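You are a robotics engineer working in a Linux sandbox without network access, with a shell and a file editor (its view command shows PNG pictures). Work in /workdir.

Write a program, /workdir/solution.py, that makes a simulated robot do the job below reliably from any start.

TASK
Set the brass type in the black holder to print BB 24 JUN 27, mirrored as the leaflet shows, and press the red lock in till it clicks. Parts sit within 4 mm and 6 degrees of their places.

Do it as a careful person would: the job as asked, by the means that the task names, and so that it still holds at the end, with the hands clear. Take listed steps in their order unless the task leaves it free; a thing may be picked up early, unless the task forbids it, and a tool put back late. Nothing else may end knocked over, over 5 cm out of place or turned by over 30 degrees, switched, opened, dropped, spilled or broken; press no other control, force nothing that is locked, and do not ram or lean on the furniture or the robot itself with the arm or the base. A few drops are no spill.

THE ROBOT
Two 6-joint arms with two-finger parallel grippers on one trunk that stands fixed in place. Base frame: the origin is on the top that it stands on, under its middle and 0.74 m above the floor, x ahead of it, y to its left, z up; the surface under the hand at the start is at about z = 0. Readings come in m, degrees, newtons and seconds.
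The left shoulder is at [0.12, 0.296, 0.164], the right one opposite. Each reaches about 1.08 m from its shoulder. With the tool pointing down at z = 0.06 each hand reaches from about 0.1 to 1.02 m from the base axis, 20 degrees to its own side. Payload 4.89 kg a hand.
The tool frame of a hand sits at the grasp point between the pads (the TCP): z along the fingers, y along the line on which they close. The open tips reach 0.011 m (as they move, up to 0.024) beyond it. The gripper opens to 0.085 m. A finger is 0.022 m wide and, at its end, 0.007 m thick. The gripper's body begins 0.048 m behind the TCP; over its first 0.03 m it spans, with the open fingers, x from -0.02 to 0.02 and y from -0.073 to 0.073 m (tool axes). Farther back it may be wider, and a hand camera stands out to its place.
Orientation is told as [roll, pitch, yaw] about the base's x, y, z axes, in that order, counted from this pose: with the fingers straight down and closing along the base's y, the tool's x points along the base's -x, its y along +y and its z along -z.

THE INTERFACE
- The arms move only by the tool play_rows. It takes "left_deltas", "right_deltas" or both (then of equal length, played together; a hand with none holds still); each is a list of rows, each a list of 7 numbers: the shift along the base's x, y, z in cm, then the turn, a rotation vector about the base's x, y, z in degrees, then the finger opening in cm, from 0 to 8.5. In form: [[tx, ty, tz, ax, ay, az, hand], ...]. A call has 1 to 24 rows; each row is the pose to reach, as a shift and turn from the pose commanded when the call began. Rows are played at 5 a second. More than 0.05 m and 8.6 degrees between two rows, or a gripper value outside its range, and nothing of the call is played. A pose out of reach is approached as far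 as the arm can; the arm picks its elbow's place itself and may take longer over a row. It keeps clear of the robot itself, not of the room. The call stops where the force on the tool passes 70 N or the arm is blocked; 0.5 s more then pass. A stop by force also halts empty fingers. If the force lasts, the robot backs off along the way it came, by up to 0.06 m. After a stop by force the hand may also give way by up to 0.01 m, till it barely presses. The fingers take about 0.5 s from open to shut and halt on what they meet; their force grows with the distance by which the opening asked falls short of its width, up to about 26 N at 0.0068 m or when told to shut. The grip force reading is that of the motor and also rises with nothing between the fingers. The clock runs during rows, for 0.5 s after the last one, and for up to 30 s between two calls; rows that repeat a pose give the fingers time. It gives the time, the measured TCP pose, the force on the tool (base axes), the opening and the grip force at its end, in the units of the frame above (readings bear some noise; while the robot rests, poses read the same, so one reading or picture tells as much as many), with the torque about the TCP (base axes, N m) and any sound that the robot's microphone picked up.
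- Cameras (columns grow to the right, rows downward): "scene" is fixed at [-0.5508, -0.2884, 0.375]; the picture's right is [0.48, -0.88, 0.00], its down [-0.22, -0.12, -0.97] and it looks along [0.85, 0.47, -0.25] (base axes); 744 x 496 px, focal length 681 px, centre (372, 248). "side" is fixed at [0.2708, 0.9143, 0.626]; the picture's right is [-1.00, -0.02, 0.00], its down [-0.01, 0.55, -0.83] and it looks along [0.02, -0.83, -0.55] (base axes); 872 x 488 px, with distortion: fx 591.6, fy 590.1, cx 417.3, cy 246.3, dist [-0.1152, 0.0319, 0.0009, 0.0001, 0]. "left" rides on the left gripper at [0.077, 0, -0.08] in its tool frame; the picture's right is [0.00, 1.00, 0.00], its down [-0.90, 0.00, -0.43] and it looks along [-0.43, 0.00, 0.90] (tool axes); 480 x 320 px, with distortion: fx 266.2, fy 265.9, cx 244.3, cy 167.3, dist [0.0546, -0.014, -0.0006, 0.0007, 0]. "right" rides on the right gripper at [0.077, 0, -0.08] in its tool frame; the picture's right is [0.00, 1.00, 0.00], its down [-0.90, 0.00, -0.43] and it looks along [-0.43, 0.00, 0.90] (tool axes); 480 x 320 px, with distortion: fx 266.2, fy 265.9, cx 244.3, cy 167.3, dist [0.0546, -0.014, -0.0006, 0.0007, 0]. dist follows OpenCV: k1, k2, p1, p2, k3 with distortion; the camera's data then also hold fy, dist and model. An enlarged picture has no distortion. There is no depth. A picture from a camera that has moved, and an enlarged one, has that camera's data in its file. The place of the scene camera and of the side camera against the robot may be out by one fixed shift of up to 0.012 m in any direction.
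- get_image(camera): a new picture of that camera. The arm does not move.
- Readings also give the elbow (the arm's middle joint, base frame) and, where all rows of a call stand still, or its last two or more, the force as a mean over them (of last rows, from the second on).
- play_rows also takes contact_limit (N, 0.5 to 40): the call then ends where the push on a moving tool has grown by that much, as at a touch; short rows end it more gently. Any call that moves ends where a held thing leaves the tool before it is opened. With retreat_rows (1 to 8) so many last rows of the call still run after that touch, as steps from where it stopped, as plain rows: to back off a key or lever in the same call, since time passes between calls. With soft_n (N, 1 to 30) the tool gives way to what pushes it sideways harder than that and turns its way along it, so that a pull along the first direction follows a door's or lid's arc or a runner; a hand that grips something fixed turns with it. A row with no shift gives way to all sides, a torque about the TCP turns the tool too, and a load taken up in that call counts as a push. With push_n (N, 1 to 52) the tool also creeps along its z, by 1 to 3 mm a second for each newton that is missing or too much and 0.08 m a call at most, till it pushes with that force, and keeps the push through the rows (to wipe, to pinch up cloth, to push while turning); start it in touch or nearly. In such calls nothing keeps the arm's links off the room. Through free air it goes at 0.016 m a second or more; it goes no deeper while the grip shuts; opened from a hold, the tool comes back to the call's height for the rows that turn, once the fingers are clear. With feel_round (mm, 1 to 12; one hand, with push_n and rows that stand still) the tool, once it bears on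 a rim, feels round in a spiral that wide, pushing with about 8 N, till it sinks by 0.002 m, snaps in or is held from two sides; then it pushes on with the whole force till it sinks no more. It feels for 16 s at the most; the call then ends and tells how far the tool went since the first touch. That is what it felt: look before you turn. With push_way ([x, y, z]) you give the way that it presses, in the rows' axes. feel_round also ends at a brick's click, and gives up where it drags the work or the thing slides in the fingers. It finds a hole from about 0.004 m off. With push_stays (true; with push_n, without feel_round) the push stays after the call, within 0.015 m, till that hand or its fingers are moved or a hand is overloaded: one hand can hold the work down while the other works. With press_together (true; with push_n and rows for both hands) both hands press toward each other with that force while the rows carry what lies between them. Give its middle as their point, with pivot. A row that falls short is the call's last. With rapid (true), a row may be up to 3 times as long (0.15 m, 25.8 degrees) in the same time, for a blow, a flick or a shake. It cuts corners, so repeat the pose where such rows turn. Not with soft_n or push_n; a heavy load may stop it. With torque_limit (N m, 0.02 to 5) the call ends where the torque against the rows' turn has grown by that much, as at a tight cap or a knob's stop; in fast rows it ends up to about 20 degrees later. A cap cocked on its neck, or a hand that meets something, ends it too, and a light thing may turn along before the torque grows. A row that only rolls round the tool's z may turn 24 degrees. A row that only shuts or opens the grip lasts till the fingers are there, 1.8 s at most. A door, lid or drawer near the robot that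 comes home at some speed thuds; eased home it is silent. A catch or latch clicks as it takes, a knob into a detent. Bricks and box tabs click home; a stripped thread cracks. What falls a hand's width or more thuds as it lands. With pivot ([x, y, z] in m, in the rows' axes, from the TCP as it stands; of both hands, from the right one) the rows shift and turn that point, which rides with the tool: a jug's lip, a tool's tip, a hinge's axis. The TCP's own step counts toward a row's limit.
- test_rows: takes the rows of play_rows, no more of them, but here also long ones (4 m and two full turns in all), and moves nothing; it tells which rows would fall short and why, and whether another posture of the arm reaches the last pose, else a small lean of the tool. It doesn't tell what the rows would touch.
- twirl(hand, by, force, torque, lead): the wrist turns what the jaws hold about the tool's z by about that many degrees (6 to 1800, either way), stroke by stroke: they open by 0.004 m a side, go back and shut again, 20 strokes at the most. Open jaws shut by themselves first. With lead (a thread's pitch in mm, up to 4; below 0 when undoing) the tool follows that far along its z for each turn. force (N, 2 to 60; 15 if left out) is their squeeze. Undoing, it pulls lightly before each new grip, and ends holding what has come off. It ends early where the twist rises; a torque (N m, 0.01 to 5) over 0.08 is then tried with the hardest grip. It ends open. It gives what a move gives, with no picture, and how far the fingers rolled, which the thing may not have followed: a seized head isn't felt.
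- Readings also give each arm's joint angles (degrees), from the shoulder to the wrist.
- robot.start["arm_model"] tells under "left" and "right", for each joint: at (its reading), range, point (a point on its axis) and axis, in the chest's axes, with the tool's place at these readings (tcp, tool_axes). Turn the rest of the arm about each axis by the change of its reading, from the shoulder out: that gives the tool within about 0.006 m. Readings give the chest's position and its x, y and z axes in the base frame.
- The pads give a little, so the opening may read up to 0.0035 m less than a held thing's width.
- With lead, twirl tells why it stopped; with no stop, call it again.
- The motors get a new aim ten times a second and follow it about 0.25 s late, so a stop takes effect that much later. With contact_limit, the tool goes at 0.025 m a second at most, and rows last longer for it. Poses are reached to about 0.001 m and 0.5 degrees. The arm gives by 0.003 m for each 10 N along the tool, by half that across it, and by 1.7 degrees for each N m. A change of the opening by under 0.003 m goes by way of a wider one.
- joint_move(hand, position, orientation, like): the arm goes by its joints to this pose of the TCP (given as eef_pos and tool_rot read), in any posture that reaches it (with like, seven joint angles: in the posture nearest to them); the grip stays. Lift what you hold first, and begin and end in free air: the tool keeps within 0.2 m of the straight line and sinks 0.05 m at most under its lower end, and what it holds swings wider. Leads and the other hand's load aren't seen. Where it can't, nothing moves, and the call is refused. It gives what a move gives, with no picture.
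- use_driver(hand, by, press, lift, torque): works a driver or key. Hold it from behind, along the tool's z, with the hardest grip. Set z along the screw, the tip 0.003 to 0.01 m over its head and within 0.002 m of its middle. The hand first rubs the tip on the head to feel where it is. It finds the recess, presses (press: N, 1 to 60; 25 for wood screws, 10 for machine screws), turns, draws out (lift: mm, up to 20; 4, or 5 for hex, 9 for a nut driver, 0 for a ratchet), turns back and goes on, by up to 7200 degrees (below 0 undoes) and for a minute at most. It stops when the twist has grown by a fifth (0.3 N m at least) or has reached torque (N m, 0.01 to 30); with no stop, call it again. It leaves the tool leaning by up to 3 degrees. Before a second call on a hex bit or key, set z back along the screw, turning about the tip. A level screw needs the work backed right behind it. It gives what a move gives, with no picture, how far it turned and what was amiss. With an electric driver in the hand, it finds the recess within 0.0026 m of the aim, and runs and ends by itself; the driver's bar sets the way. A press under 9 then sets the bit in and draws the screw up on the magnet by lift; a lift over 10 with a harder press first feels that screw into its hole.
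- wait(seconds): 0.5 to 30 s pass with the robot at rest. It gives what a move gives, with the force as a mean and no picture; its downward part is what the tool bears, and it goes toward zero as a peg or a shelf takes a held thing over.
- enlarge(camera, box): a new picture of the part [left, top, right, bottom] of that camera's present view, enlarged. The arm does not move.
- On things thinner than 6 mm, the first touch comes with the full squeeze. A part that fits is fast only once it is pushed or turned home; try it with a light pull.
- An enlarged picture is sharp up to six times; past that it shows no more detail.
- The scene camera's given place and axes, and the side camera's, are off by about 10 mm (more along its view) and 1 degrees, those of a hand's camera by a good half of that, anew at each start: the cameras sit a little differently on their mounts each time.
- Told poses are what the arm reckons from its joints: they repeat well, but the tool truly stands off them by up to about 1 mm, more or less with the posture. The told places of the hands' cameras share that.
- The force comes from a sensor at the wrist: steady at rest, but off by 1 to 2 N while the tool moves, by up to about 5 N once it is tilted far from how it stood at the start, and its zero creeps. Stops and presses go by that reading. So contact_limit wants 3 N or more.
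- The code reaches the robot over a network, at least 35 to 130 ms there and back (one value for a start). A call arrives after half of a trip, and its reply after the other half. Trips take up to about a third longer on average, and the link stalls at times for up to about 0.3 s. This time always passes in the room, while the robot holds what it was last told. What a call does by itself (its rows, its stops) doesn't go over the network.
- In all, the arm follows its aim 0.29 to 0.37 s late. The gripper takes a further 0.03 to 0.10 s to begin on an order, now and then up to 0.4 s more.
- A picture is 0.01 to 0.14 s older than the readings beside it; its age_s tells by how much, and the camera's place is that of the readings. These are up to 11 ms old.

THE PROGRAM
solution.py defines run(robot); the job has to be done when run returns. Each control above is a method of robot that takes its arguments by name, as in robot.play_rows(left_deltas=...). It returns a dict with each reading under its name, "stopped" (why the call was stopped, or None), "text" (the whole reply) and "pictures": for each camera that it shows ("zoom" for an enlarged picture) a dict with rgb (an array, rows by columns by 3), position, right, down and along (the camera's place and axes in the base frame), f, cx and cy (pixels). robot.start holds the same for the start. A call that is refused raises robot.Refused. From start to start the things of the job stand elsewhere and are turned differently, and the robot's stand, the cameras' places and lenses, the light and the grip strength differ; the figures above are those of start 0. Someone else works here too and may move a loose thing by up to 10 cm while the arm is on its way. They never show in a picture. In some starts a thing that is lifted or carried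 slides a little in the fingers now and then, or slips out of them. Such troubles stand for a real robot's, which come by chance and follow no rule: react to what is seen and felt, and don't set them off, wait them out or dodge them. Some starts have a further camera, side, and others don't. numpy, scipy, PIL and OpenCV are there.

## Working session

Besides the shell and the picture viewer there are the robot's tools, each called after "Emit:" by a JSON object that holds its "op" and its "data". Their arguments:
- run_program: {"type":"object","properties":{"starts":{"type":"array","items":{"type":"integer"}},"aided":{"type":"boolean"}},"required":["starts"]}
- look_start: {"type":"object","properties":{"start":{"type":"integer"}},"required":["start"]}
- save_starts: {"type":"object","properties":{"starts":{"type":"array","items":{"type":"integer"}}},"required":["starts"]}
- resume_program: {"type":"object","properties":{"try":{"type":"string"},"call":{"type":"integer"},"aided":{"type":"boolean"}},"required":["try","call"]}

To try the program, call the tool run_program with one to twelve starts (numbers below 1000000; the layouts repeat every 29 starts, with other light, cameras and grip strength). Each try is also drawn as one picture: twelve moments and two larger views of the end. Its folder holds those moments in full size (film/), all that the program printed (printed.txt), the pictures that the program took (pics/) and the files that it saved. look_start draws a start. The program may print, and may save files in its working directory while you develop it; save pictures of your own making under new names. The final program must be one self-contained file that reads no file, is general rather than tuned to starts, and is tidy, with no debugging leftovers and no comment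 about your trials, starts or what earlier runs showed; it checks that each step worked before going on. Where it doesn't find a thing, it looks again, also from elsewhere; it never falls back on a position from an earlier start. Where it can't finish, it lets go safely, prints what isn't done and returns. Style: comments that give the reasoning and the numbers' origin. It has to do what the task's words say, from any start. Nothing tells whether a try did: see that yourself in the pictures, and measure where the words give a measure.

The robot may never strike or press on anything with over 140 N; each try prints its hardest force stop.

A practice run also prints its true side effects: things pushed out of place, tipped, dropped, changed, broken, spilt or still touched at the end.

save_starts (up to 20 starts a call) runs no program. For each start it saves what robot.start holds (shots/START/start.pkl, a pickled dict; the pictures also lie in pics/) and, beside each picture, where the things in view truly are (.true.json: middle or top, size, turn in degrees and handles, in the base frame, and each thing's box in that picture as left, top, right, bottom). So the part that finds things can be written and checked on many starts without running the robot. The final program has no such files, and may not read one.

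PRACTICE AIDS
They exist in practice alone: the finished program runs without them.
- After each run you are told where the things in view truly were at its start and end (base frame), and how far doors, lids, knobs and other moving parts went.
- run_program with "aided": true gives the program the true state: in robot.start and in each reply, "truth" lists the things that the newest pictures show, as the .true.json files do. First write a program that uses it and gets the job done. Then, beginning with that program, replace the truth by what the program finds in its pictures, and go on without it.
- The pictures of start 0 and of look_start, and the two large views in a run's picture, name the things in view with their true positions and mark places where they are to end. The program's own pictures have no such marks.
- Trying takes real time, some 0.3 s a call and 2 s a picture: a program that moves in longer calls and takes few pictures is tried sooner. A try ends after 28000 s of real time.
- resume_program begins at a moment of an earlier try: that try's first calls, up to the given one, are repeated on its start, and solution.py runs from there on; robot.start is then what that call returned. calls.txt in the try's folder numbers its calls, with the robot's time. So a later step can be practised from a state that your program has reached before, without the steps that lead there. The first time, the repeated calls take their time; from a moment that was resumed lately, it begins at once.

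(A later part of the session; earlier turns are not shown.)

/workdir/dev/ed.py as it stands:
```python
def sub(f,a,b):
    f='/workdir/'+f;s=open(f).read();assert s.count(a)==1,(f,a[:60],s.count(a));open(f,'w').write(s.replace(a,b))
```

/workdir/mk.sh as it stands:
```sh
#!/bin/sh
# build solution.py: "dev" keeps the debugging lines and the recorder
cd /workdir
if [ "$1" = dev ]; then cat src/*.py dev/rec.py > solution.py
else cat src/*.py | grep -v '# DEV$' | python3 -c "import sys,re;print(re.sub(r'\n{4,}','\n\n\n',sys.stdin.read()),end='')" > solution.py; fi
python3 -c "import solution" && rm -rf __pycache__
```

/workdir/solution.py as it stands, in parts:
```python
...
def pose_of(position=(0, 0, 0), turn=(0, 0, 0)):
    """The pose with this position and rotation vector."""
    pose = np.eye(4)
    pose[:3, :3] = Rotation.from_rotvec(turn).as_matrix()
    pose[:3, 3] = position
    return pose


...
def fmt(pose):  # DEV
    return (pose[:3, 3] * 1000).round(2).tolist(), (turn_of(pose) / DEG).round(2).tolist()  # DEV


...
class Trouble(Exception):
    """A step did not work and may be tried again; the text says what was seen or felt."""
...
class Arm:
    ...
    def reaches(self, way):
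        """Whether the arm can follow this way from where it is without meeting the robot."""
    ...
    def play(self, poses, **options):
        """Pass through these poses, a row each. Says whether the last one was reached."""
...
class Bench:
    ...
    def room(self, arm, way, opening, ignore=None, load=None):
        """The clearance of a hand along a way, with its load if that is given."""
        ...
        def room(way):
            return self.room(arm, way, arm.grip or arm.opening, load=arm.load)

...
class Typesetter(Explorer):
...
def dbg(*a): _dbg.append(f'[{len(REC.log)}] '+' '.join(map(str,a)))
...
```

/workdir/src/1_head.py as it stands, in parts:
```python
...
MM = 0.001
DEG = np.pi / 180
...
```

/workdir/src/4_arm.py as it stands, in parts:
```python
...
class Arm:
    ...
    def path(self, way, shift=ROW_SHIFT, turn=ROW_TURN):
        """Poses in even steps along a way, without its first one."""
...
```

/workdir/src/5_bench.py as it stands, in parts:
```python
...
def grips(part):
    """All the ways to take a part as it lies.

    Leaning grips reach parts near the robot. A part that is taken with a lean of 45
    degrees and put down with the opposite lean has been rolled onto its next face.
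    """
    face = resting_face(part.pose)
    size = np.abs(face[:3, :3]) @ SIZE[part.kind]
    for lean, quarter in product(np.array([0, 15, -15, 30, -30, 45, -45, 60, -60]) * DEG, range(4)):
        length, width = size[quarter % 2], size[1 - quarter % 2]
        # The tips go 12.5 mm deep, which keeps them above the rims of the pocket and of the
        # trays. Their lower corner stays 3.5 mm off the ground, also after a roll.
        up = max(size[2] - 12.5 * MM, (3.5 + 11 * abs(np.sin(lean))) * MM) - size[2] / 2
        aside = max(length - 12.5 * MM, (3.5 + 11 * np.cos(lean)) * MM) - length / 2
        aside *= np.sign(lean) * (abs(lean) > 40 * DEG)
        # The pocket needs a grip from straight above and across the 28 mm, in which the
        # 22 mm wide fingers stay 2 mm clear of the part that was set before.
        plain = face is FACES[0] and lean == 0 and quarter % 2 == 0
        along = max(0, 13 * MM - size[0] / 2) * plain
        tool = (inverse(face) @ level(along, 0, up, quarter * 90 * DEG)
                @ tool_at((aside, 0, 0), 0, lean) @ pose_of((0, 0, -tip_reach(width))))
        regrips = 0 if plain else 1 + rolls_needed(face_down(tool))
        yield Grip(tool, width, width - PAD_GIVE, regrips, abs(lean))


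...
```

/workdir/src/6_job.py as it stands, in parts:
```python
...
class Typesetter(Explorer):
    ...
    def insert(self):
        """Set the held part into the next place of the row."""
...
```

```bash
cd /workdir; grep 'pick\|aside\|as held\|Trying' runs/035_start1022/dev.txt | head -8 | cut -c1-140; python3 - <<'E'
import sys; sys.path.insert(0,'dev')
from ed import sub
sub('src/5_bench.py','''        # The tips go 12.5 mm deep, which keeps them above the rims of the pocket and of the
        # trays. Their lower corner stays 3.5 mm off the ground, also after a roll.
        up = max(size[2] - 12.5 * MM, (3.5 + 11 * abs(np.sin(lean))) * MM) - size[2] / 2
        aside = max(length - 12.5 * MM, (3.5 + 11 * np.cos(lean)) * MM) - length / 2
        aside *= np.sign(lean) * (abs(lean) > 40 * DEG)
''','''        rolls = abs(lean) > 40 * DEG
        # The tips go 12.5 mm deep, which keeps them above the rims of the pocket and of the
        # trays; a small lean dips their lower corner by 3 mm, so they go that much less.
        depth = (9.5 if lean and not rolls else 12.5) * MM
        # That corner also stays 3.5 mm off the ground, before and after a roll.
        up = max(size[2] - depth, (3.5 + 11 * abs(np.sin(lean))) * MM) - size[2] / 2
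        aside = max(length - depth, (3.5 + 11 * np.cos(lean)) * MM) - length / 2
        aside *= np.sign(lean) * rolls
''')
E
./mk.sh dev
```

```text
[86] pick 7 left 4 4.53 0.0324 3
[96] aside ([240.0, 0.0, 13.0], [-0.0, -0.0, -120.0]) 3
[102] pick 7 left 0 0.0 0.028 3
[136] pick 2 left 0 0.0 0.028 3
[156] pick JUN left 1 0.26 0.028 3
[164] aside ([240.0, -20.0, 13.0], [0.0, 0.0, -60.0]) 3
[170] pick JUN left 0 0.0 0.028 3
[189] pick 4 left 0 0.0 0.028 3
```

Emit:
{"op": "run_program", "data": {"starts": [1025,1026,1027,1028,1029,1030,1031,1032,1033,1051]}}

```text
start 1025: the program ran to its end; ended at 324 s after 302 calls; force stops 0; side effects: none; picture: runs/036_start1025/film.png
truly, at the start (base frame, m): figure seven type slug middle [0.219, -0.09, 0.013], turned 159.0 degrees; figure two type slug middle [0.197, 0.108, 0.013], turned 98.0 degrees; june type slug middle [0.449, -0.325, 0.013], turned 43.0 degrees; figure four type slug middle [0.296, 0.149, 0.018], turned -34.0 degrees; figure two type slug middle [0.313, 0.35, 0.013], turned 90.0 degrees; best before type slug middle [0.21, -0.267, 0.013], turned 46.0 degrees; type lock middle [0.142, -0.179, 0.017], turned 20.0 degrees; leaflet middle [0.623, -0.165, 0.133], turned -98.0 degrees; january type slug middle [0.36, -0.415, 0.018], turned -87.0 degrees; word tray middle [0.325, -0.37, 0.006], turned -90.0 degrees; july type slug middle [0.29, -0.325, 0.018], turned -88.0 degrees; figure three type slug middle [0.388, 0.161, 0.018], turned -96.0 degrees; figure tray middle [0.353, 0.163, 0.006], turned -94.0 degrees; figure five type slug middle [0.323, 0.231, 0.018], turned -92.0 degrees
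truly, at the end (base frame, m): figure seven type slug middle [0.325, -0.027, 0.029], turned -90.0 degrees; figure two type slug middle [0.325, -0.044, 0.029], turned -90.0 degrees; june type slug middle [0.325, -0.074, 0.029], turned -90.0 degrees; figure four type slug middle [0.325, -0.104, 0.029], turned -90.0 degrees; figure two type slug middle [0.325, -0.12, 0.029], turned -90.0 degrees; best before type slug middle [0.325, -0.144, 0.029], turned -90.0 degrees; type lock middle [0.325, -0.171, 0.033], turned -90.0 degrees; january type slug middle [0.36, -0.415, 0.018], turned -87.0 degrees; word tray middle [0.325, -0.37, 0.006], turned -90.0 degrees; july type slug middle [0.29, -0.325, 0.018], turned -88.0 degrees
The holder prints BB 24 JUN 27 and the lock has clicked.
calls 302 cpu 20.5 time 323.5

start 1026: the program ran to its end; ended at 337 s after 339 calls; force stops 0; side effects: none; picture: runs/036_start1026/film.png
truly, at the start (base frame, m): figure seven type slug middle [0.24, 0.09, 0.013], turned -92.0 degrees; figure two type slug middle [0.223, 0.221, 0.013], turned 102.0 degrees; june type slug middle [0.18, -0.17, 0.013], turned 175.0 degrees; figure four type slug middle [0.452, 0.238, 0.013], turned 45.0 degrees; figure two type slug middle [0.138, 0.178, 0.013], turned 7.0 degrees; best before type slug middle [0.384, -0.003, 0.013], turned -78.0 degrees; type lock middle [0.095, 0.071, 0.017], turned -173.0 degrees; figure three type slug middle [0.36, 0.37, 0.018], turned -92.0 degrees; leaflet middle [0.603, 0.174, 0.133], turned -94.0 degrees; figure tray middle [0.325, 0.37, 0.006], turned -90.0 degrees; figure five type slug middle [0.29, 0.435, 0.018], turned -88.0 degrees; january type slug middle [0.36,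 -0.215, 0.018], turned -87.0 degrees; word tray middle [0.325, -0.17, 0.006], turned -90.0 degrees; july type slug middle [0.29, -0.125, 0.018], turned -88.0 degrees
truly, at the end (base frame, m): figure seven type slug middle [0.325, 0.172, 0.029], turned -90.0 degrees; figure two type slug middle [0.325, 0.079, 0.029], turned -90.0 degrees; june type slug middle [0.325, 0.126, 0.029], turned -90.0 degrees; figure four type slug middle [0.325, 0.096, 0.029], turned -90.0 degrees; figure two type slug middle [0.325, 0.156, 0.029], turned -90.0 degrees; best before type slug middle [0.325, 0.056, 0.029], turned -90.0 degrees; type lock middle [0.325, 0.029, 0.033], turned -90.0 degrees; figure five type slug middle [0.29, 0.435, 0.018], turned -88.0 degrees; figure three type slug middle [0.36, 0.37, 0.018], turned -92.0 degrees; figure tray middle [0.325, 0.37, 0.006], turned -90.0 degrees
Trying again: 2 is no longer where it was seen.
The holder prints BB 24 JUN 27 and the lock has clicked.
calls 339 cpu 21.1 time 336.5

start 1027: the program ran to its end; ended at 551 s after 454 calls; force stops 0; side effects: none; picture: runs/036_start1027/film.png
truly, at the start (base frame, m): figure seven type slug middle [0.17, -0.11, 0.013], turned 129.0 degrees; figure two type slug middle [0.242, 0.243, 0.018], turned 45.0 degrees; june type slug middle [0.083, -0.217, 0.013], turned 151.0 degrees; figure four type slug middle [0.3, 0.151, 0.018], turned -79.0 degrees; figure two type slug middle [0.449, 0.118, 0.013], turned -176.0 degrees; best before type slug middle [0.453, -0.107, 0.013], turned -23.0 degrees; type lock middle [0.451, -0.015, 0.017], turned -62.0 degrees; leaflet middle [0.613, 0.058, 0.133], turned -98.0 degrees; january type slug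 middle [0.36, -0.315, 0.018], turned -87.0 degrees; figure three type slug middle [0.319, 0.244, 0.018], turned -113.0 degrees; word tray middle [0.325, -0.27, 0.006], turned -90.0 degrees; figure tray middle [0.286, 0.257, 0.006], turned -111.0 degrees; july type slug middle [0.29, -0.225, 0.018], turned -88.0 degrees
truly, at the end (base frame, m): figure seven type slug middle [0.325, 0.073, 0.029], turned -90.0 degrees; figure two type slug middle [0.325, -0.022, 0.029], turned -90.0 degrees; june type slug middle [0.325, 0.026, 0.029], turned -90.0 degrees; figure four type slug middle [0.325, -0.005, 0.029], turned -90.0 degrees; figure two type slug middle [0.325, 0.056, 0.029], turned -90.0 degrees; best before type slug middle [0.325, -0.045, 0.029], turned -90.0 degrees; type lock middle [0.325, -0.071, 0.033], turned 90.0 degrees; january type slug middle [0.36, -0.315, 0.018], turned -87.0 degrees; figure five type slug middle [0.276, 0.33, 0.018], turned -109.0 degrees
Trying again: 7 is no longer where it was seen.
Trying again: 7 is not seen in the fingers as it was taken.
Trying again: 7 slipped out of the fingers.
Trying again: 7 slipped out of the fingers.
Trying again: 2 slipped out of the fingers.
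The holder prints BB 24 JUN 27 and the lock has clicked.
calls 454 cpu 30.5 time 550.8

start 1028: the program ran to its end; ended at 291 s after 246 calls; force stops 0; side effects: none; picture: runs/036_start1028/film.png
truly, at the start (base frame, m): figure seven type slug middle [0.131, 0.119, 0.013], turned -14.0 degrees; figure two type slug middle [0.434, 0.071, 0.013], turned -160.0 degrees; june type slug middle [0.44, -0.049, 0.013], turned -81.0 degrees; figure four type slug middle [0.131, 0.034, 0.013], turned -152.0 degrees; figure two type slug middle [0.383, -0.067, 0.013], turned 8.0 degrees; best before type slug middle [0.198, -0.068, 0.013], turned -141.0 degrees; type lock middle [0.435, 0.001, 0.017], turned 88.0 degrees; figure three type slug middle [0.36, 0.27, 0.018], turned -92.0 degrees; leaflet middle [0.584, -0.075, 0.133], turned -93.0 degrees; figure tray middle [0.325, 0.27, 0.006], turned -90.0 degrees; figure five type slug middle [0.29, 0.335, 0.018], turned -88.0 degrees; january type slug middle [0.36, -0.315, 0.018], turned -87.0 degrees
truly, at the end (base frame, m): figure seven type slug middle [0.325, 0.073, 0.029], turned -90.0 degrees; figure two type slug middle [0.325, 0.056, 0.029], turned -90.0 degrees; june type slug middle [0.325, 0.026, 0.029], turned -90.0 degrees; figure four type slug middle [0.325, -0.004, 0.029], turned -90.0 degrees; figure two type slug middle [0.325, -0.02, 0.029], turned -90.0 degrees; best before type slug middle [0.325, -0.044, 0.029], turned -90.0 degrees; type lock middle [0.325, -0.071, 0.033], turned -90.0 degrees; figure five type slug middle [0.29, 0.335, 0.018], turned -88.0 degrees; january type slug middle [0.36, -0.315, 0.018], turned -87.0 degrees; figure three type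 slug middle [0.36, 0.27, 0.018], turned -92.0 degrees
The holder prints BB 24 JUN 27 and the lock has clicked.
calls 246 cpu 19.4 time 291.1

start 1029: the program ran to its end; ended at 318 s after 274 calls; force stops 0; side effects: none; picture: runs/036_start1029/film.png
truly, at the start (base frame, m): figure seven type slug middle [0.436, 0.099, 0.013], turned 167.0 degrees; figure two type slug middle [0.437, 0.156, 0.013], turned -127.0 degrees; june type slug middle [0.202, -0.01, 0.013], turned 179.0 degrees; figure four type slug middle [0.444, 0.386, 0.013], turned -164.0 degrees; figure two type slug middle [0.254, 0.169, 0.018], turned 87.0 degrees; best before type slug middle [0.167, -0.127, 0.013], turned -159.0 degrees; type lock middle [0.417, -0.034, 0.017], turned 33.0 degrees; leaflet middle [0.595, -0.057, 0.133], turned -86.0 degrees; january type slug middle [0.36, -0.315, 0.018], turned -87.0 degrees; july type slug middle [0.29, -0.225, 0.018], turned -88.0 degrees; word tray middle [0.325, -0.27, 0.006], turned -90.0 degrees
truly, at the end (base frame, m): figure seven type slug middle [0.325, 0.073, 0.029], turned -90.0 degrees; figure two type slug middle [0.325, -0.021, 0.029], turned -90.0 degrees; june type slug middle [0.325, 0.026, 0.029], turned -90.0 degrees; figure four type slug middle [0.325, -0.004, 0.029], turned -90.0 degrees; figure two type slug middle [0.325, 0.056, 0.029], turned -90.0 degrees; best before type slug middle [0.325, -0.044, 0.029], turned -90.0 degrees; type lock middle [0.325, -0.071, 0.033], turned -90.0 degrees; january type slug middle [0.36, -0.315, 0.018], turned -87.0 degrees
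Trying again: BB slipped out of the fingers.
The holder prints BB 24 JUN 27 and the lock has clicked.
calls 274 cpu 19.9 time 318.4

start 1030: the program ran to its end; ended at 312 s after 308 calls; force stops 0; side effects: none; picture: runs/036_start1030/film.png
truly, at the start (base frame, m): figure seven type slug middle [0.252, 0.03, 0.013], turned -84.0 degrees; figure two type slug middle [0.424, 0.041, 0.013], turned 109.0 degrees; june type slug middle [0.241, -0.071, 0.013], turned 74.0 degrees; figure four type slug middle [0.429, 0.116, 0.013], turned 95.0 degrees; figure two type slug middle [0.457, 0.268, 0.013], turned 78.0 degrees; best before type slug middle [0.472, -0.166, 0.013], turned 79.0 degrees; type lock middle [0.204, -0.235, 0.017], turned 158.0 degrees; leaflet middle [0.619, -0.042, 0.133], turned -85.0 degrees; figure three type slug middle [0.36, 0.27, 0.018], turned -92.0 degrees; january type slug middle [0.36, -0.315, 0.018], turned -87.0 degrees; word tray middle [0.325, -0.27, 0.006], turned -90.0 degrees; july type slug middle [0.29, -0.225, 0.018], turned -88.0 degrees; figure tray middle [0.325, 0.27, 0.006], turned -90.0 degrees; figure five type slug middle [0.29, 0.335, 0.018], turned -88.0 degrees
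truly, at the end (base frame, m): figure seven type slug middle [0.325, 0.073, 0.029], turned -90.0 degrees; figure two type slug middle [0.325, 0.056, 0.029], turned -90.0 degrees; june type slug middle [0.325, 0.026, 0.029], turned -90.0 degrees; figure four type slug middle [0.325, -0.004, 0.029], turned -90.0 degrees; figure two type slug middle [0.325, -0.021, 0.029], turned -90.0 degrees; best before type slug middle [0.325, -0.044, 0.029], turned -90.0 degrees; type lock middle [0.325, -0.071, 0.033], turned -90.0 degrees; figure five type slug middle [0.29, 0.335, 0.018], turned -88.0 degrees; january type slug middle [0.36, -0.315, 0.018], turned -87.0 degrees; figure three type slug middle [0.36, 0.27, 0.018], turned -92.0 degrees
The holder prints BB 24 JUN 27 and the lock has clicked.
calls 308 cpu 19.8 time 312.0

start 1031: the program ran to its end; ended at 442 s after 456 calls; force stops 0; side effects: none; picture: runs/036_start1031/film.png
truly, at the start (base frame, m): figure seven type slug middle [0.154, 0.031, 0.013], turned 104.0 degrees; figure two type slug middle [0.129, 0.12, 0.013], turned -66.0 degrees; june type slug middle [0.24, -0.041, 0.013], turned 142.0 degrees; figure four type slug middle [0.147, 0.3, 0.013], turned -93.0 degrees; figure two type slug middle [0.449, 0.08, 0.013], turned 27.0 degrees; best before type slug middle [0.436, -0.307, 0.013], turned -173.0 degrees; type lock middle [0.463, -0.005, 0.017], turned 10.0 degrees; leaflet middle [0.613, -0.05, 0.133], turned -94.0 degrees; figure three type slug middle [0.36, 0.27, 0.018], turned -92.0 degrees; january type slug middle [0.36, -0.315, 0.018], turned -87.0 degrees; figure tray middle [0.325, 0.27, 0.006], turned -90.0 degrees; word tray middle [0.325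, -0.27, 0.006], turned -90.0 degrees; july type slug middle [0.29, -0.225, 0.018], turned -88.0 degrees; figure five type slug middle [0.29, 0.335, 0.018], turned -88.0 degrees
truly, at the end (base frame, m): figure seven type slug middle [0.325, 0.073, 0.029], turned -90.0 degrees; figure two type slug middle [0.325, -0.021, 0.029], turned -90.0 degrees; june type slug middle [0.325, 0.026, 0.029], turned -90.0 degrees; figure four type slug middle [0.325, -0.004, 0.029], turned -90.0 degrees; figure two type slug middle [0.325, 0.056, 0.029], turned -90.0 degrees; best before type slug middle [0.325, -0.044, 0.029], turned -90.0 degrees; type lock middle [0.325, -0.071, 0.033], turned 90.0 degrees; figure five type slug middle [0.29, 0.335, 0.018], turned -88.0 degrees; january type slug middle [0.36, -0.315, 0.018], turned -87.0 degrees; figure three type slug middle [0.36, 0.27, 0.018], turned -92.0 degrees
Trying again: 2 slipped out of the fingers.
Trying again: JUN slipped out of the fingers.
The holder prints BB 24 JUN 27 and the lock has clicked.
calls 456 cpu 27.2 time 442.2

start 1032: the program ran to its end; ended at 342 s after 326 calls; force stops 0; side effects: none; picture: runs/036_start1032/film.png
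truly, at the start (base frame, m): figure seven type slug middle [0.147, 0.062, 0.013], turned -173.0 degrees; figure two type slug middle [0.468, 0.154, 0.013], turned 22.0 degrees; june type slug middle [0.09, -0.23, 0.013], turned 96.0 degrees; figure four type slug middle [0.556, 0.354, 0.013], turned 172.0 degrees; figure two type slug middle [0.226, 0.114, 0.013], turned 164.0 degrees; best before type slug middle [0.389, -0.055, 0.018], turned -104.0 degrees; type lock middle [0.416, 0.199, 0.017], turned -165.0 degrees; january type slug middle [0.401, -0.189, 0.018], turned -91.0 degrees; leaflet middle [0.607, 0.103, 0.133], turned -93.0 degrees; word tray middle [0.369, -0.142, 0.006], turned -94.0 degrees; july type slug middle [0.337, -0.095, 0.018], turned -92.0 degrees; figure three type slug middle [0.36, 0.37, 0.018], turned -92.0 degrees; figure tray middle [0.325, 0.37, 0.006], turned -90.0 degrees; figure five type slug middle [0.29, 0.435, 0.018], turned -88.0 degrees
truly, at the end (base frame, m): figure seven type slug middle [0.325, 0.173, 0.029], turned -90.0 degrees; figure two type slug middle [0.325, 0.079, 0.029], turned -90.0 degrees; june type slug middle [0.325, 0.126, 0.029], turned -90.0 degrees; figure four type slug middle [0.325, 0.096, 0.029], turned -90.0 degrees; figure two type slug middle [0.325, 0.156, 0.029], turned -90.0 degrees; best before type slug middle [0.325, 0.056, 0.029], turned -90.0 degrees; type lock middle [0.325, 0.029, 0.033], turned 90.0 degrees; figure five type slug middle [0.29, 0.435, 0.018], turned -88.0 degrees; figure three type slug middle [0.36, 0.37, 0.018], turned -92.0 degrees; figure tray middle [0.325, 0.37, 0.006], turned -90.0 degrees
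The holder prints BB 24 JUN 27 and the lock has clicked.
calls 326 cpu 21.9 time 342.0

start 1033: the program ran to its end; ended at 302 s after 248 calls; force stops 0; side effects: none; picture: runs/036_start1033/film.png
truly, at the start (base frame, m): figure seven type slug middle [0.494, 0.255, 0.013], turned 171.0 degrees; figure two type slug middle [0.296, 0.356, 0.018], turned -61.0 degrees; june type slug middle [0.447, 0.071, 0.013], turned -176.0 degrees; figure four type slug middle [0.565, 0.224, 0.013], turned 148.0 degrees; figure two type slug middle [0.215, 0.045, 0.013], turned 95.0 degrees; best before type slug middle [0.263, -0.184, 0.018], turned 97.0 degrees; type lock middle [0.162, 0.029, 0.017], turned 13.0 degrees; leaflet middle [0.612, -0.047, 0.133], turned -94.0 degrees
truly, at the end (base frame, m): figure seven type slug middle [0.325, 0.123, 0.029], turned -90.0 degrees; figure two type slug middle [0.325, 0.03, 0.029], turned -90.0 degrees; june type slug middle [0.325, 0.076, 0.029], turned -90.0 degrees; figure four type slug middle [0.325, 0.046, 0.029], turned -90.0 degrees; figure two type slug middle [0.325, 0.106, 0.029], turned -90.0 degrees; best before type slug middle [0.325, 0.006, 0.029], turned -90.0 degrees; type lock middle [0.325, -0.021, 0.033], turned -90.0 degrees; figure five type slug middle [0.224, 0.394, 0.018], turned -99.0 degrees; figure three type slug middle [0.28, 0.317, 0.018], turned -103.0 degrees; figure tray middle [0.246, 0.324, 0.006], turned -101.0 degrees
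The holder prints BB 24 JUN 27 and the lock has clicked.
calls 248 cpu 18.6 time 301.8

start 1051: the program ran to its end; ended at 375 s after 349 calls; force stops 0; side effects: none; picture: runs/036_start1051/film.png
truly, at the start (base frame, m): figure seven type slug middle [0.22, -0.093, 0.013], turned -74.0 degrees; figure two type slug middle [0.485, 0.383, 0.013], turned -132.0 degrees; june type slug middle [0.107, -0.069, 0.013], turned -72.0 degrees; figure four type slug middle [0.157, -0.026, 0.013], turned -9.0 degrees; figure two type slug middle [0.422, -0.054, 0.013], turned -117.0 degrees; best before type slug middle [0.245, -0.357, 0.013], turned 152.0 degrees; type lock middle [0.422, 0.047, 0.017], turned -132.0 degrees; leaflet middle [0.596, 0.103, 0.133], turned -78.0 degrees; figure three type slug middle [0.36, 0.27, 0.018], turned -92.0 degrees; january type slug middle [0.386, -0.329, 0.018], turned -67.0 degrees; figure tray middle [0.325, 0.27, 0.006], turned -90.0 degrees; word tray middle [0.338, -0.299, 0.006], turned -70.0 degrees; figure five type slug middle [0.29, 0.335, 0.018], turned -88.0 degrees
truly, at the end (base frame, m): figure seven type slug middle [0.325, 0.073, 0.029], turned -90.0 degrees; figure two type slug middle [0.325, -0.02, 0.029], turned -90.0 degrees; june type slug middle [0.325, 0.026, 0.029], turned -90.0 degrees; figure four type slug middle [0.325, -0.004, 0.029], turned -90.0 degrees; figure two type slug middle [0.325, 0.056, 0.029], turned -90.0 degrees; best before type slug middle [0.325, -0.044, 0.029], turned -90.0 degrees; type lock middle [0.325, -0.071, 0.033], turned 90.0 degrees; january type slug middle [0.386, -0.329, 0.018], turned -67.0 degrees; figure five type slug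 middle [0.29, 0.335, 0.018], turned -88.0 degrees; word tray middle [0.338, -0.299, 0.006], turned -70.0 degrees; figure three type slug middle [0.36, 0.27, 0.018], turned -92.0 degrees
Trying again: 4 slipped out of the fingers.
The holder prints BB 24 JUN 27 and the lock has clicked.
calls 349 cpu 23.4 time 375.0
```

```bash
cd /workdir; cat > dev/chaos3.py <<'E'

# ---- development only: let go of parts just after lifting ----
class CH: left=6; rng=None; kinds={}
_pick=Typesetter.pick
def _cpick(self,part,grip):
    _pick(self,part,grip); arm=self.arm
    if CH.rng is None: CH.rng=np.random.default_rng(int(arm.robot.start['pictures']['left']['rgb'].sum())+2)
    n=len(self.bench.placed); near=arm.aim[0,3]<0.25 or arm.aim[0,3]>0.43
    if CH.left and CH.kinds.get(n,0)<2 and CH.rng.random()<(.7 if near else .25):
        a=CH.rng.uniform(0,2*np.pi)
        t=pose_of((.06*np.cos(a),.06*np.sin(a),CH.rng.uniform(0,.02)))@arm.aim
        if self.bench.room(arm,[arm.aim,t],0.06)>0.004 and arm.reaches([t]):
            CH.left-=1; CH.kinds[n]=CH.kinds.get(n,0)+1
            dbg('CHAOS',part.kind,fmt(arm.aim)[0],round(a/DEG))
            arm.load=None; arm.grip=max(0.06,arm.opening+0.015); arm.play(arm.path([arm.aim,t],0.015)+[t]*2)
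            raise Trouble('dropped '+part.kind)
Typesetter.pick=_cpick
_p0=_print
def _print(*a):
    if not str(a[0]).startswith('Trying'): _p0(*a)
E
./mk.sh dev; cat dev/chaos3.py >> solution.py
```

```text
(no output)
```

Emit:
{"op": "run_program", "data": {"starts": [59,62,65,67,68,69,70,72,78,84]}}

```text
start 59: the program ran to its end; ended at 319 s after 267 calls; force stops 0; side effects: none; picture: runs/037_start59/film.png
truly, at the start (base frame, m): figure seven type slug middle [0.371, -0.131, 0.013], turned -165.0 degrees; figure two type slug middle [0.14, 0.104, 0.013], turned 155.0 degrees; june type slug middle [0.109, -0.048, 0.013], turned 132.0 degrees; figure four type slug middle [0.083, 0.117, 0.013], turned -155.0 degrees; figure two type slug middle [0.365, 0.002, 0.013], turned 76.0 degrees; best before type slug middle [0.358, -0.073, 0.013], turned -122.0 degrees; type lock middle [0.074, -0.115, 0.017], turned 1.0 degrees; leaflet middle [0.511, 0.065, 0.133], turned -93.0 degrees; figure three type slug middle [0.31, 0.22, 0.018], turned -92.0 degrees; figure tray middle [0.275, 0.22, 0.006], turned -90.0 degrees; january type slug middle [0.31, -0.365, 0.018], turned -87.0 degrees
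truly, at the end (base frame, m): figure seven type slug middle [0.275, 0.023, 0.029], turned -90.0 degrees; figure two type slug middle [0.275, -0.07, 0.029], turned -90.0 degrees; june type slug middle [0.275, -0.024, 0.029], turned -90.0 degrees; figure four type slug middle [0.275, -0.054, 0.029], turned -90.0 degrees; figure two type slug middle [0.275, 0.006, 0.029], turned -90.0 degrees; best before type slug middle [0.275, -0.094, 0.029], turned -90.0 degrees; type lock middle [0.275, -0.121, 0.033], turned -90.0 degrees; january type slug middle [0.31, -0.365, 0.018], turned -87.0 degrees; word tray middle [0.275, -0.32, 0.006], turned -90.0 degrees
The holder prints BB 24 JUN 27 and the lock has clicked.
calls 267 cpu 17.7 time 318.8

start 62: the program ran to its end; ended at 392 s after 386 calls; force stops 0; side effects: none; picture: runs/037_start62/film.png
truly, at the start (base frame, m): figure seven type slug middle [0.338, 0.103, 0.013], turned -142.0 degrees; figure two type slug middle [0.385, 0.206, 0.018], turned -54.0 degrees; june type slug middle [0.187, -0.069, 0.013], turned -83.0 degrees; figure four type slug middle [0.397, 0.06, 0.013], turned 131.0 degrees; figure two type slug middle [0.083, -0.044, 0.013], turned -96.0 degrees; best before type slug middle [0.094, -0.174, 0.013], turned -117.0 degrees; type lock middle [0.137, -0.027, 0.017], turned 22.0 degrees; leaflet middle [0.555, -0.109, 0.133], turned -97.0 degrees; january type slug middle [0.36, -0.365, 0.018], turned -87.0 degrees; figure three type slug middle [0.364, 0.253, 0.018], turned -93.0 degrees; word tray middle [0.325, -0.32, 0.006], turned -90.0 degrees; july type slug middle [0.29, -0.275, 0.018], turned -88.0 degrees; figure tray middle [0.329, 0.254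, 0.006], turned -91.0 degrees; figure five type slug middle [0.296, 0.32, 0.018], turned -89.0 degrees
truly, at the end (base frame, m): figure seven type slug middle [0.325, 0.023, 0.029], turned -90.0 degrees; figure two type slug middle [0.325, 0.006, 0.029], turned -90.0 degrees; june type slug middle [0.325, -0.024, 0.029], turned -90.0 degrees; figure four type slug middle [0.325, -0.054, 0.029], turned -90.0 degrees; figure two type slug middle [0.325, -0.07, 0.029], turned -90.0 degrees; best before type slug middle [0.325, -0.094, 0.029], turned -90.0 degrees; type lock middle [0.325, -0.121, 0.033], turned -90.0 degrees; january type slug middle [0.36, -0.365, 0.018], turned -87.0 degrees; figure five type slug middle [0.296, 0.32, 0.018], turned -89.0 degrees; word tray middle [0.325, -0.32, 0.006], turned -90.0 degrees
The holder prints BB 24 JUN 27 and the lock has clicked.
calls 386 cpu 21.5 time 391.9

start 65: the program ran to its end; ended at 715 s after 665 calls; force stops 0; side effects: none; picture: runs/037_start65/film.png
truly, at the start (base frame, m): figure seven type slug middle [0.22, -0.093, 0.013], turned -74.0 degrees; figure two type slug middle [0.485, 0.383, 0.013], turned -132.0 degrees; june type slug middle [0.107, -0.069, 0.013], turned -72.0 degrees; figure four type slug middle [0.157, -0.026, 0.013], turned -9.0 degrees; figure two type slug middle [0.422, -0.054, 0.013], turned -117.0 degrees; best before type slug middle [0.245, -0.357, 0.013], turned 151.0 degrees; type lock middle [0.422, 0.047, 0.017], turned -132.0 degrees; leaflet middle [0.596, 0.103, 0.133], turned -78.0 degrees; january type slug middle [0.386, -0.329, 0.018], turned -67.0 degrees; figure three type slug middle [0.36, 0.27, 0.018], turned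 -92.0 degrees; figure tray middle [0.325, 0.27, 0.006], turned -90.0 degrees; word tray middle [0.338, -0.299, 0.006], turned -70.0 degrees; july type slug middle [0.289, -0.269, 0.018], turned -68.0 degrees; figure five type slug middle [0.29, 0.335, 0.018], turned -88.0 degrees
truly, at the end (base frame, m): figure seven type slug middle [0.325, 0.073, 0.029], turned -90.0 degrees; figure two type slug middle [0.325, -0.02, 0.029], turned -90.0 degrees; june type slug middle [0.325, 0.026, 0.029], turned -90.0 degrees; figure four type slug middle [0.325, -0.004, 0.029], turned -90.0 degrees; figure two type slug middle [0.325, 0.056, 0.029], turned -90.0 degrees; best before type slug middle [0.325, -0.044, 0.029], turned -90.0 degrees; type lock middle [0.325, -0.071, 0.033], turned 90.0 degrees; january type slug middle [0.386, -0.329, 0.018], turned -67.0 degrees; figure five type slug middle [0.29, 0.335, 0.018], turned -88.0 degrees; word tray middle [0.338, -0.299, 0.006], turned -70.0 degrees; figure three type slug middle [0.36, 0.27, 0.018], turned -92.0 degrees
The holder prints BB 24 JUN 27 and the lock has clicked.
calls 665 cpu 36.9 time 715.4

start 67: the program ran to its end; ended at 681 s after 633 calls; force stops 0; side effects: none; picture: runs/037_start67/film.png
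truly, at the start (base frame, m): figure seven type slug middle [0.43, 0.213, 0.013], turned 103.0 degrees; figure two type slug middle [0.269, 0.368, 0.018], turned -131.0 degrees; june type slug middle [0.039, -0.136, 0.013], turned 45.0 degrees; figure four type slug middle [0.064, 0.108, 0.013], turned -171.0 degrees; figure two type slug middle [0.164, 0.084, 0.013], turned 108.0 degrees; best before type slug middle [0.433, -0.121, 0.013], turned -40.0 degrees; type lock middle [0.132, -0.064, 0.017], turned 107.0 degrees; leaflet middle [0.595, 0.017, 0.133], turned -89.0 degrees; figure three type slug middle [0.267, 0.316, 0.018], turned -92.0 degrees; figure tray middle [0.232, 0.316, 0.006], turned -90.0 degrees; january type slug middle [0.31, -0.315, 0.018], turned -87.0 degrees; word tray middle [0.275, -0.27, 0.006], turned -90.0 degrees; figure five type slug middle [0.197, 0.381, 0.018], turned -88.0 degrees; july type slug middle [0.24, -0.225, 0.018], turned -88.0 degrees
truly, at the end (base frame, m): figure seven type slug middle [0.275, 0.073, 0.029], turned -90.0 degrees; figure two type slug middle [0.275, -0.021, 0.029], turned -90.0 degrees; june type slug middle [0.275, 0.026, 0.029], turned -90.0 degrees; figure four type slug middle [0.275, -0.005, 0.029], turned -90.0 degrees; figure two type slug middle [0.275, 0.056, 0.029], turned -90.0 degrees; best before type slug middle [0.275, -0.045, 0.029], turned -90.0 degrees; type lock middle [0.275, -0.071, 0.033], turned -90.0 degrees; figure five type slug middle [0.197, 0.381, 0.018], turned -88.0 degrees; january type slug middle [0.31, -0.315, 0.018], turned -87.0 degrees; figure three type slug middle [0.267, 0.316, 0.018], turned -92.0 degrees
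The holder prints BB 24 JUN 27 and the lock has clicked.
calls 633 cpu 33.5 time 680.8

start 68: the program ran to its end; ended at 845 s after 1484 calls; force stops 0; side effects: none; picture: runs/037_start68/film.png
truly, at the start (base frame, m): figure seven type slug middle [0.219, -0.09, 0.013], turned 159.0 degrees; figure two type slug middle [0.197, 0.108, 0.013], turned 98.0 degrees; june type slug middle [0.449, -0.325, 0.013], turned 43.0 degrees; figure four type slug middle [0.296, 0.149, 0.018], turned -34.0 degrees; figure two type slug middle [0.313, 0.35, 0.013], turned 90.0 degrees; best before type slug middle [0.21, -0.267, 0.013], turned 46.0 degrees; type lock middle [0.142, -0.179, 0.017], turned 20.0 degrees; leaflet middle [0.623, -0.165, 0.133], turned -98.0 degrees; january type slug middle [0.36, -0.415, 0.018], turned -87.0 degrees; figure three type slug middle [0.388, 0.16, 0.018], turned -96.0 degrees; word tray middle [0.325, -0.37, 0.006], turned -90.0 degrees; july type slug middle [0.29, -0.325, 0.018], turned -88.0 degrees; figure tray middle [0.354, 0.163, 0.006], turned -94.0 degrees; figure five type slug middle [0.323, 0.23, 0.018], turned -92.0 degrees
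truly, at the end (base frame, m): figure seven type slug middle [0.325, -0.027, 0.029], turned -90.0 degrees; figure two type slug middle [0.325, -0.044, 0.029], turned -90.0 degrees; june type slug middle [0.325, -0.074, 0.029], turned -90.0 degrees; figure four type slug middle [0.325, -0.104, 0.029], turned -90.0 degrees; figure two type slug middle [0.325, -0.121, 0.029], turned -90.0 degrees; best before type slug middle [0.325, -0.144, 0.029], turned -90.0 degrees; type lock middle [0.325, -0.171, 0.033], turned -90.0 degrees; january type slug middle [0.36, -0.415, 0.018], turned -87.0 degrees; word tray middle [0.325, -0.37, 0.006], turned -90.0 degrees; july type slug middle [0.29, -0.325, 0.018], turned -88.0 degrees
The holder prints BB 24 JUN 27 and the lock has clicked.
calls 1484 cpu 61.3 time 845.0

start 69: the program ran to its end; ended at 705 s after 606 calls; force stops 0; side effects: none; picture: runs/037_start69/film.png
truly, at the start (base frame, m): figure seven type slug middle [0.241, 0.09, 0.013], turned -92.0 degrees; figure two type slug middle [0.223, 0.221, 0.013], turned 102.0 degrees; june type slug middle [0.18, -0.17, 0.013], turned 175.0 degrees; figure four type slug middle [0.452, 0.238, 0.013], turned 45.0 degrees; figure two type slug middle [0.138, 0.178, 0.013], turned 7.0 degrees; best before type slug middle [0.384, -0.003, 0.013], turned -78.0 degrees; type lock middle [0.095, 0.071, 0.017], turned -173.0 degrees; january type slug middle [0.36, -0.215, 0.018], turned -87.0 degrees; word tray middle [0.325, -0.17, 0.006], turned -90.0 degrees; leaflet middle [0.603, 0.174, 0.133], turned -94.0 degrees; july type slug middle [0.29, -0.125, 0.018], turned -88.0 degrees; figure three type slug middle [0.36, 0.37,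 0.018], turned -92.0 degrees; figure five type slug middle [0.29, 0.435, 0.018], turned -88.0 degrees; figure tray middle [0.325, 0.37, 0.006], turned -90.0 degrees
truly, at the end (base frame, m): figure seven type slug middle [0.325, 0.173, 0.029], turned -90.0 degrees; figure two type slug middle [0.325, 0.156, 0.029], turned -90.0 degrees; june type slug middle [0.325, 0.126, 0.029], turned -90.0 degrees; figure four type slug middle [0.325, 0.096, 0.029], turned -90.0 degrees; figure two type slug middle [0.325, 0.08, 0.029], turned -90.0 degrees; best before type slug middle [0.325, 0.056, 0.029], turned -90.0 degrees; type lock middle [0.325, 0.029, 0.033], turned -90.0 degrees; figure five type slug middle [0.29, 0.435, 0.018], turned -88.0 degrees; figure three type slug middle [0.36, 0.37, 0.018], turned -92.0 degrees; figure tray middle [0.325, 0.37, 0.006], turned -90.0 degrees
The holder prints BB 24 JUN 27 and the lock has clicked.
calls 606 cpu 30.0 time 705.0

start 70: the program ran to its end; ended at 638 s after 705 calls; force stops 0; side effects: none; picture: runs/037_start70/film.png
truly, at the start (base frame, m): figure seven type slug middle [0.17, -0.11, 0.013], turned 129.0 degrees; figure two type slug middle [0.242, 0.243, 0.018], turned 45.0 degrees; june type slug middle [0.083, -0.217, 0.013], turned 151.0 degrees; figure four type slug middle [0.3, 0.151, 0.018], turned -79.0 degrees; figure two type slug middle [0.449, 0.118, 0.013], turned -176.0 degrees; best before type slug middle [0.453, -0.107, 0.013], turned -22.0 degrees; type lock middle [0.451, -0.015, 0.017], turned -62.0 degrees; leaflet middle [0.613, 0.058, 0.133], turned -98.0 degrees; january type slug middle [0.36, -0.315, 0.018], turned -87.0 degrees; figure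 three type slug middle [0.319, 0.244, 0.018], turned -113.0 degrees; word tray middle [0.325, -0.27, 0.006], turned -90.0 degrees; figure tray middle [0.286, 0.257, 0.006], turned -111.0 degrees; july type slug middle [0.29, -0.225, 0.018], turned -88.0 degrees; figure five type slug middle [0.276, 0.33, 0.018], turned -109.0 degrees
truly, at the end (base frame, m): figure seven type slug middle [0.325, 0.073, 0.029], turned -90.0 degrees; figure two type slug middle [0.325, -0.021, 0.029], turned -90.0 degrees; june type slug middle [0.325, 0.026, 0.029], turned -90.0 degrees; figure four type slug middle [0.325, -0.004, 0.029], turned -90.0 degrees; figure two type slug middle [0.325, 0.056, 0.029], turned -90.0 degrees; best before type slug middle [0.325, -0.044, 0.029], turned -90.0 degrees; type lock middle [0.325, -0.071, 0.033], turned 90.0 degrees; january type slug middle [0.36, -0.315, 0.018], turned -87.0 degrees; figure five type slug middle [0.276, 0.33, 0.018], turned -109.0 degrees
The holder prints BB 24 JUN 27 and the lock has clicked.
calls 705 cpu 33.7 time 638.3

start 72: the program ran to its end; ended at 448 s after 405 calls; force stops 0; side effects: none; picture: runs/037_start72/film.png
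truly, at the start (base frame, m): figure seven type slug middle [0.436, 0.099, 0.013], turned 167.0 degrees; figure two type slug middle [0.437, 0.155, 0.013], turned -127.0 degrees; june type slug middle [0.202, -0.01, 0.013], turned 179.0 degrees; figure four type slug middle [0.444, 0.386, 0.013], turned -164.0 degrees; figure two type slug middle [0.254, 0.169, 0.018], turned 87.0 degrees; best before type slug middle [0.167, -0.127, 0.013], turned -159.0 degrees; type lock middle [0.417, -0.034, 0.017], turned 33.0 degrees; leaflet middle [0.595, -0.057, 0.133], turned -86.0 degrees; figure three type slug middle [0.31, 0.261, 0.018], turned -77.0 degrees; figure tray middle [0.277, 0.252, 0.006], turned -75.0 degrees; january type slug middle [0.36, -0.315, 0.018], turned -87.0 degrees; figure five type slug middle [0.226, 0.305, 0.018], turned -73.0 degrees; word tray middle [0.325, -0.27, 0.006], turned -90.0 degrees; july type slug middle [0.29, -0.225, 0.018], turned -88.0 degrees
truly, at the end (base frame, m): figure seven type slug middle [0.325, 0.073, 0.029], turned -90.0 degrees; figure two type slug middle [0.325, -0.021, 0.029], turned -90.0 degrees; june type slug middle [0.325, 0.026, 0.029], turned -90.0 degrees; figure four type slug middle [0.325, -0.004, 0.029], turned -90.0 degrees; figure two type slug middle [0.325, 0.056, 0.029], turned -90.0 degrees; best before type slug middle [0.325, -0.044, 0.029], turned -90.0 degrees; type lock middle [0.325, -0.071, 0.033], turned -90.0 degrees; january type slug middle [0.36, -0.315, 0.018], turned -87.0 degrees
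The holder prints BB 24 JUN 27 and the lock has clicked.
calls 405 cpu 23.9 time 448.1

start 78: the program ran to its end; ended at 412 s after 436 calls; force stops 0; side effects: none; picture: runs/037_start78/film.png
truly, at the start (base frame, m): figure seven type slug middle [0.359, -0.079, 0.013], turned 84.0 degrees; figure two type slug middle [0.258, 0.362, 0.013], turned -50.0 degrees; june type slug middle [0.065, -0.182, 0.013], turned -16.0 degrees; figure four type slug middle [0.355, 0.179, 0.013], turned 7.0 degrees; figure two type slug middle [0.302, -0.019, 0.013], turned -165.0 degrees; best before type slug middle [0.322, -0.121, 0.013], turned 92.0 degrees; type lock middle [0.324, -0.183, 0.017], turned -149.0 degrees; leaflet middle [0.529, -0.018, 0.133], turned -99.0 degrees; january type slug middle [0.26, -0.415, 0.018], turned -87.0 degrees; word tray middle [0.225, -0.37, 0.006], turned -90.0 degrees; july type slug middle [0.19, -0.325, 0.018], turned -88.0 degrees; figure three type slug middle [0.26, 0.17, 0.018], turned -92.0 degrees; figure tray middle [0.225, 0.17, 0.006], turned -90.0 degrees
truly, at the end (base frame, m): figure seven type slug middle [0.225, -0.027, 0.029], turned -90.0 degrees; figure two type slug middle [0.225, -0.121, 0.029], turned -90.0 degrees; june type slug middle [0.225, -0.074, 0.029], turned -90.0 degrees; figure four type slug middle [0.225, -0.104, 0.029], turned -90.0 degrees; figure two type slug middle [0.225, -0.044, 0.029], turned -90.0 degrees; best before type slug middle [0.225, -0.144, 0.029], turned -90.0 degrees; type lock middle [0.225, -0.171, 0.033], turned 90.0 degrees; january type slug middle [0.26, -0.415, 0.018], turned -87.0 degrees; word tray middle [0.225, -0.37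, 0.006], turned -90.0 degrees
The holder prints BB 24 JUN 27 and the lock has clicked.
calls 436 cpu 22.8 time 411.9

start 84: the program ran to its end; ended at 431 s after 421 calls; force stops 0; side effects: none; picture: runs/037_start84/film.png
truly, at the start (base frame, m): figure seven type slug middle [0.394, 0.308, 0.013], turned -133.0 degrees; figure two type slug middle [0.4, 0.464, 0.013], turned 25.0 degrees; june type slug middle [0.133, -0.17, 0.013], turned 29.0 degrees; figure four type slug middle [0.292, 0.384, 0.018], turned -135.0 degrees; figure two type slug middle [0.388, 0.112, 0.013], turned -149.0 degrees; best before type slug middle [0.107, -0.232, 0.013], turned -149.0 degrees; type lock middle [0.198, -0.06, 0.017], turned 136.0 degrees; leaflet middle [0.54, 0.134, 0.133], turned -89.0 degrees; figure three type slug middle [0.286, 0.289, 0.018], turned -99.0 degrees; january type slug middle [0.31, -0.265, 0.018], turned -87.0 degrees; word tray middle [0.275, -0.22, 0.006], turned -90.0 degrees; july type slug middle [0.24, -0.175, 0.018], turned -88.0 degrees
truly, at the end (base frame, m): figure seven type slug middle [0.275, 0.123, 0.029], turned -90.0 degrees; figure two type slug middle [0.275, 0.03, 0.029], turned -90.0 degrees; june type slug middle [0.275, 0.076, 0.029], turned -90.0 degrees; figure four type slug middle [0.275, 0.046, 0.029], turned -90.0 degrees; figure two type slug middle [0.275, 0.106, 0.029], turned -90.0 degrees; best before type slug middle [0.275, 0.006, 0.029], turned -90.0 degrees; type lock middle [0.275, -0.021, 0.033], turned -90.0 degrees; figure five type slug middle [0.225, 0.363, 0.018], turned -96.0 degrees; figure three type slug middle [0.286, 0.289, 0.018], turned -99.0 degrees
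The holder prints BB 24 JUN 27 and the lock has clicked.
calls 421 cpu 23.1 time 430.6
```

```bash
cd /workdir && cat mk.sh && ./mk.sh && wc -l solution.py && awk 'length>100' solution.py; grep -n 'dbg\|REC\|DEV\|fmt(' solution.py; ls runs | tail -5
```

```text
#!/bin/sh
# build solution.py: "dev" keeps the debugging lines and the recorder
cd /workdir
if [ "$1" = dev ]; then cat src/*.py dev/rec.py > solution.py
else cat src/*.py | grep -v '# DEV$' | python3 -c "import sys,re;print(re.sub(r'\n{4,}','\n\n\n',sys.stdin.read()),end='')" > solution.py; fi
python3 -c "import solution" && rm -rf __pycache__
1819 solution.py
037_start69
037_start70
037_start72
037_start78
037_start84
```

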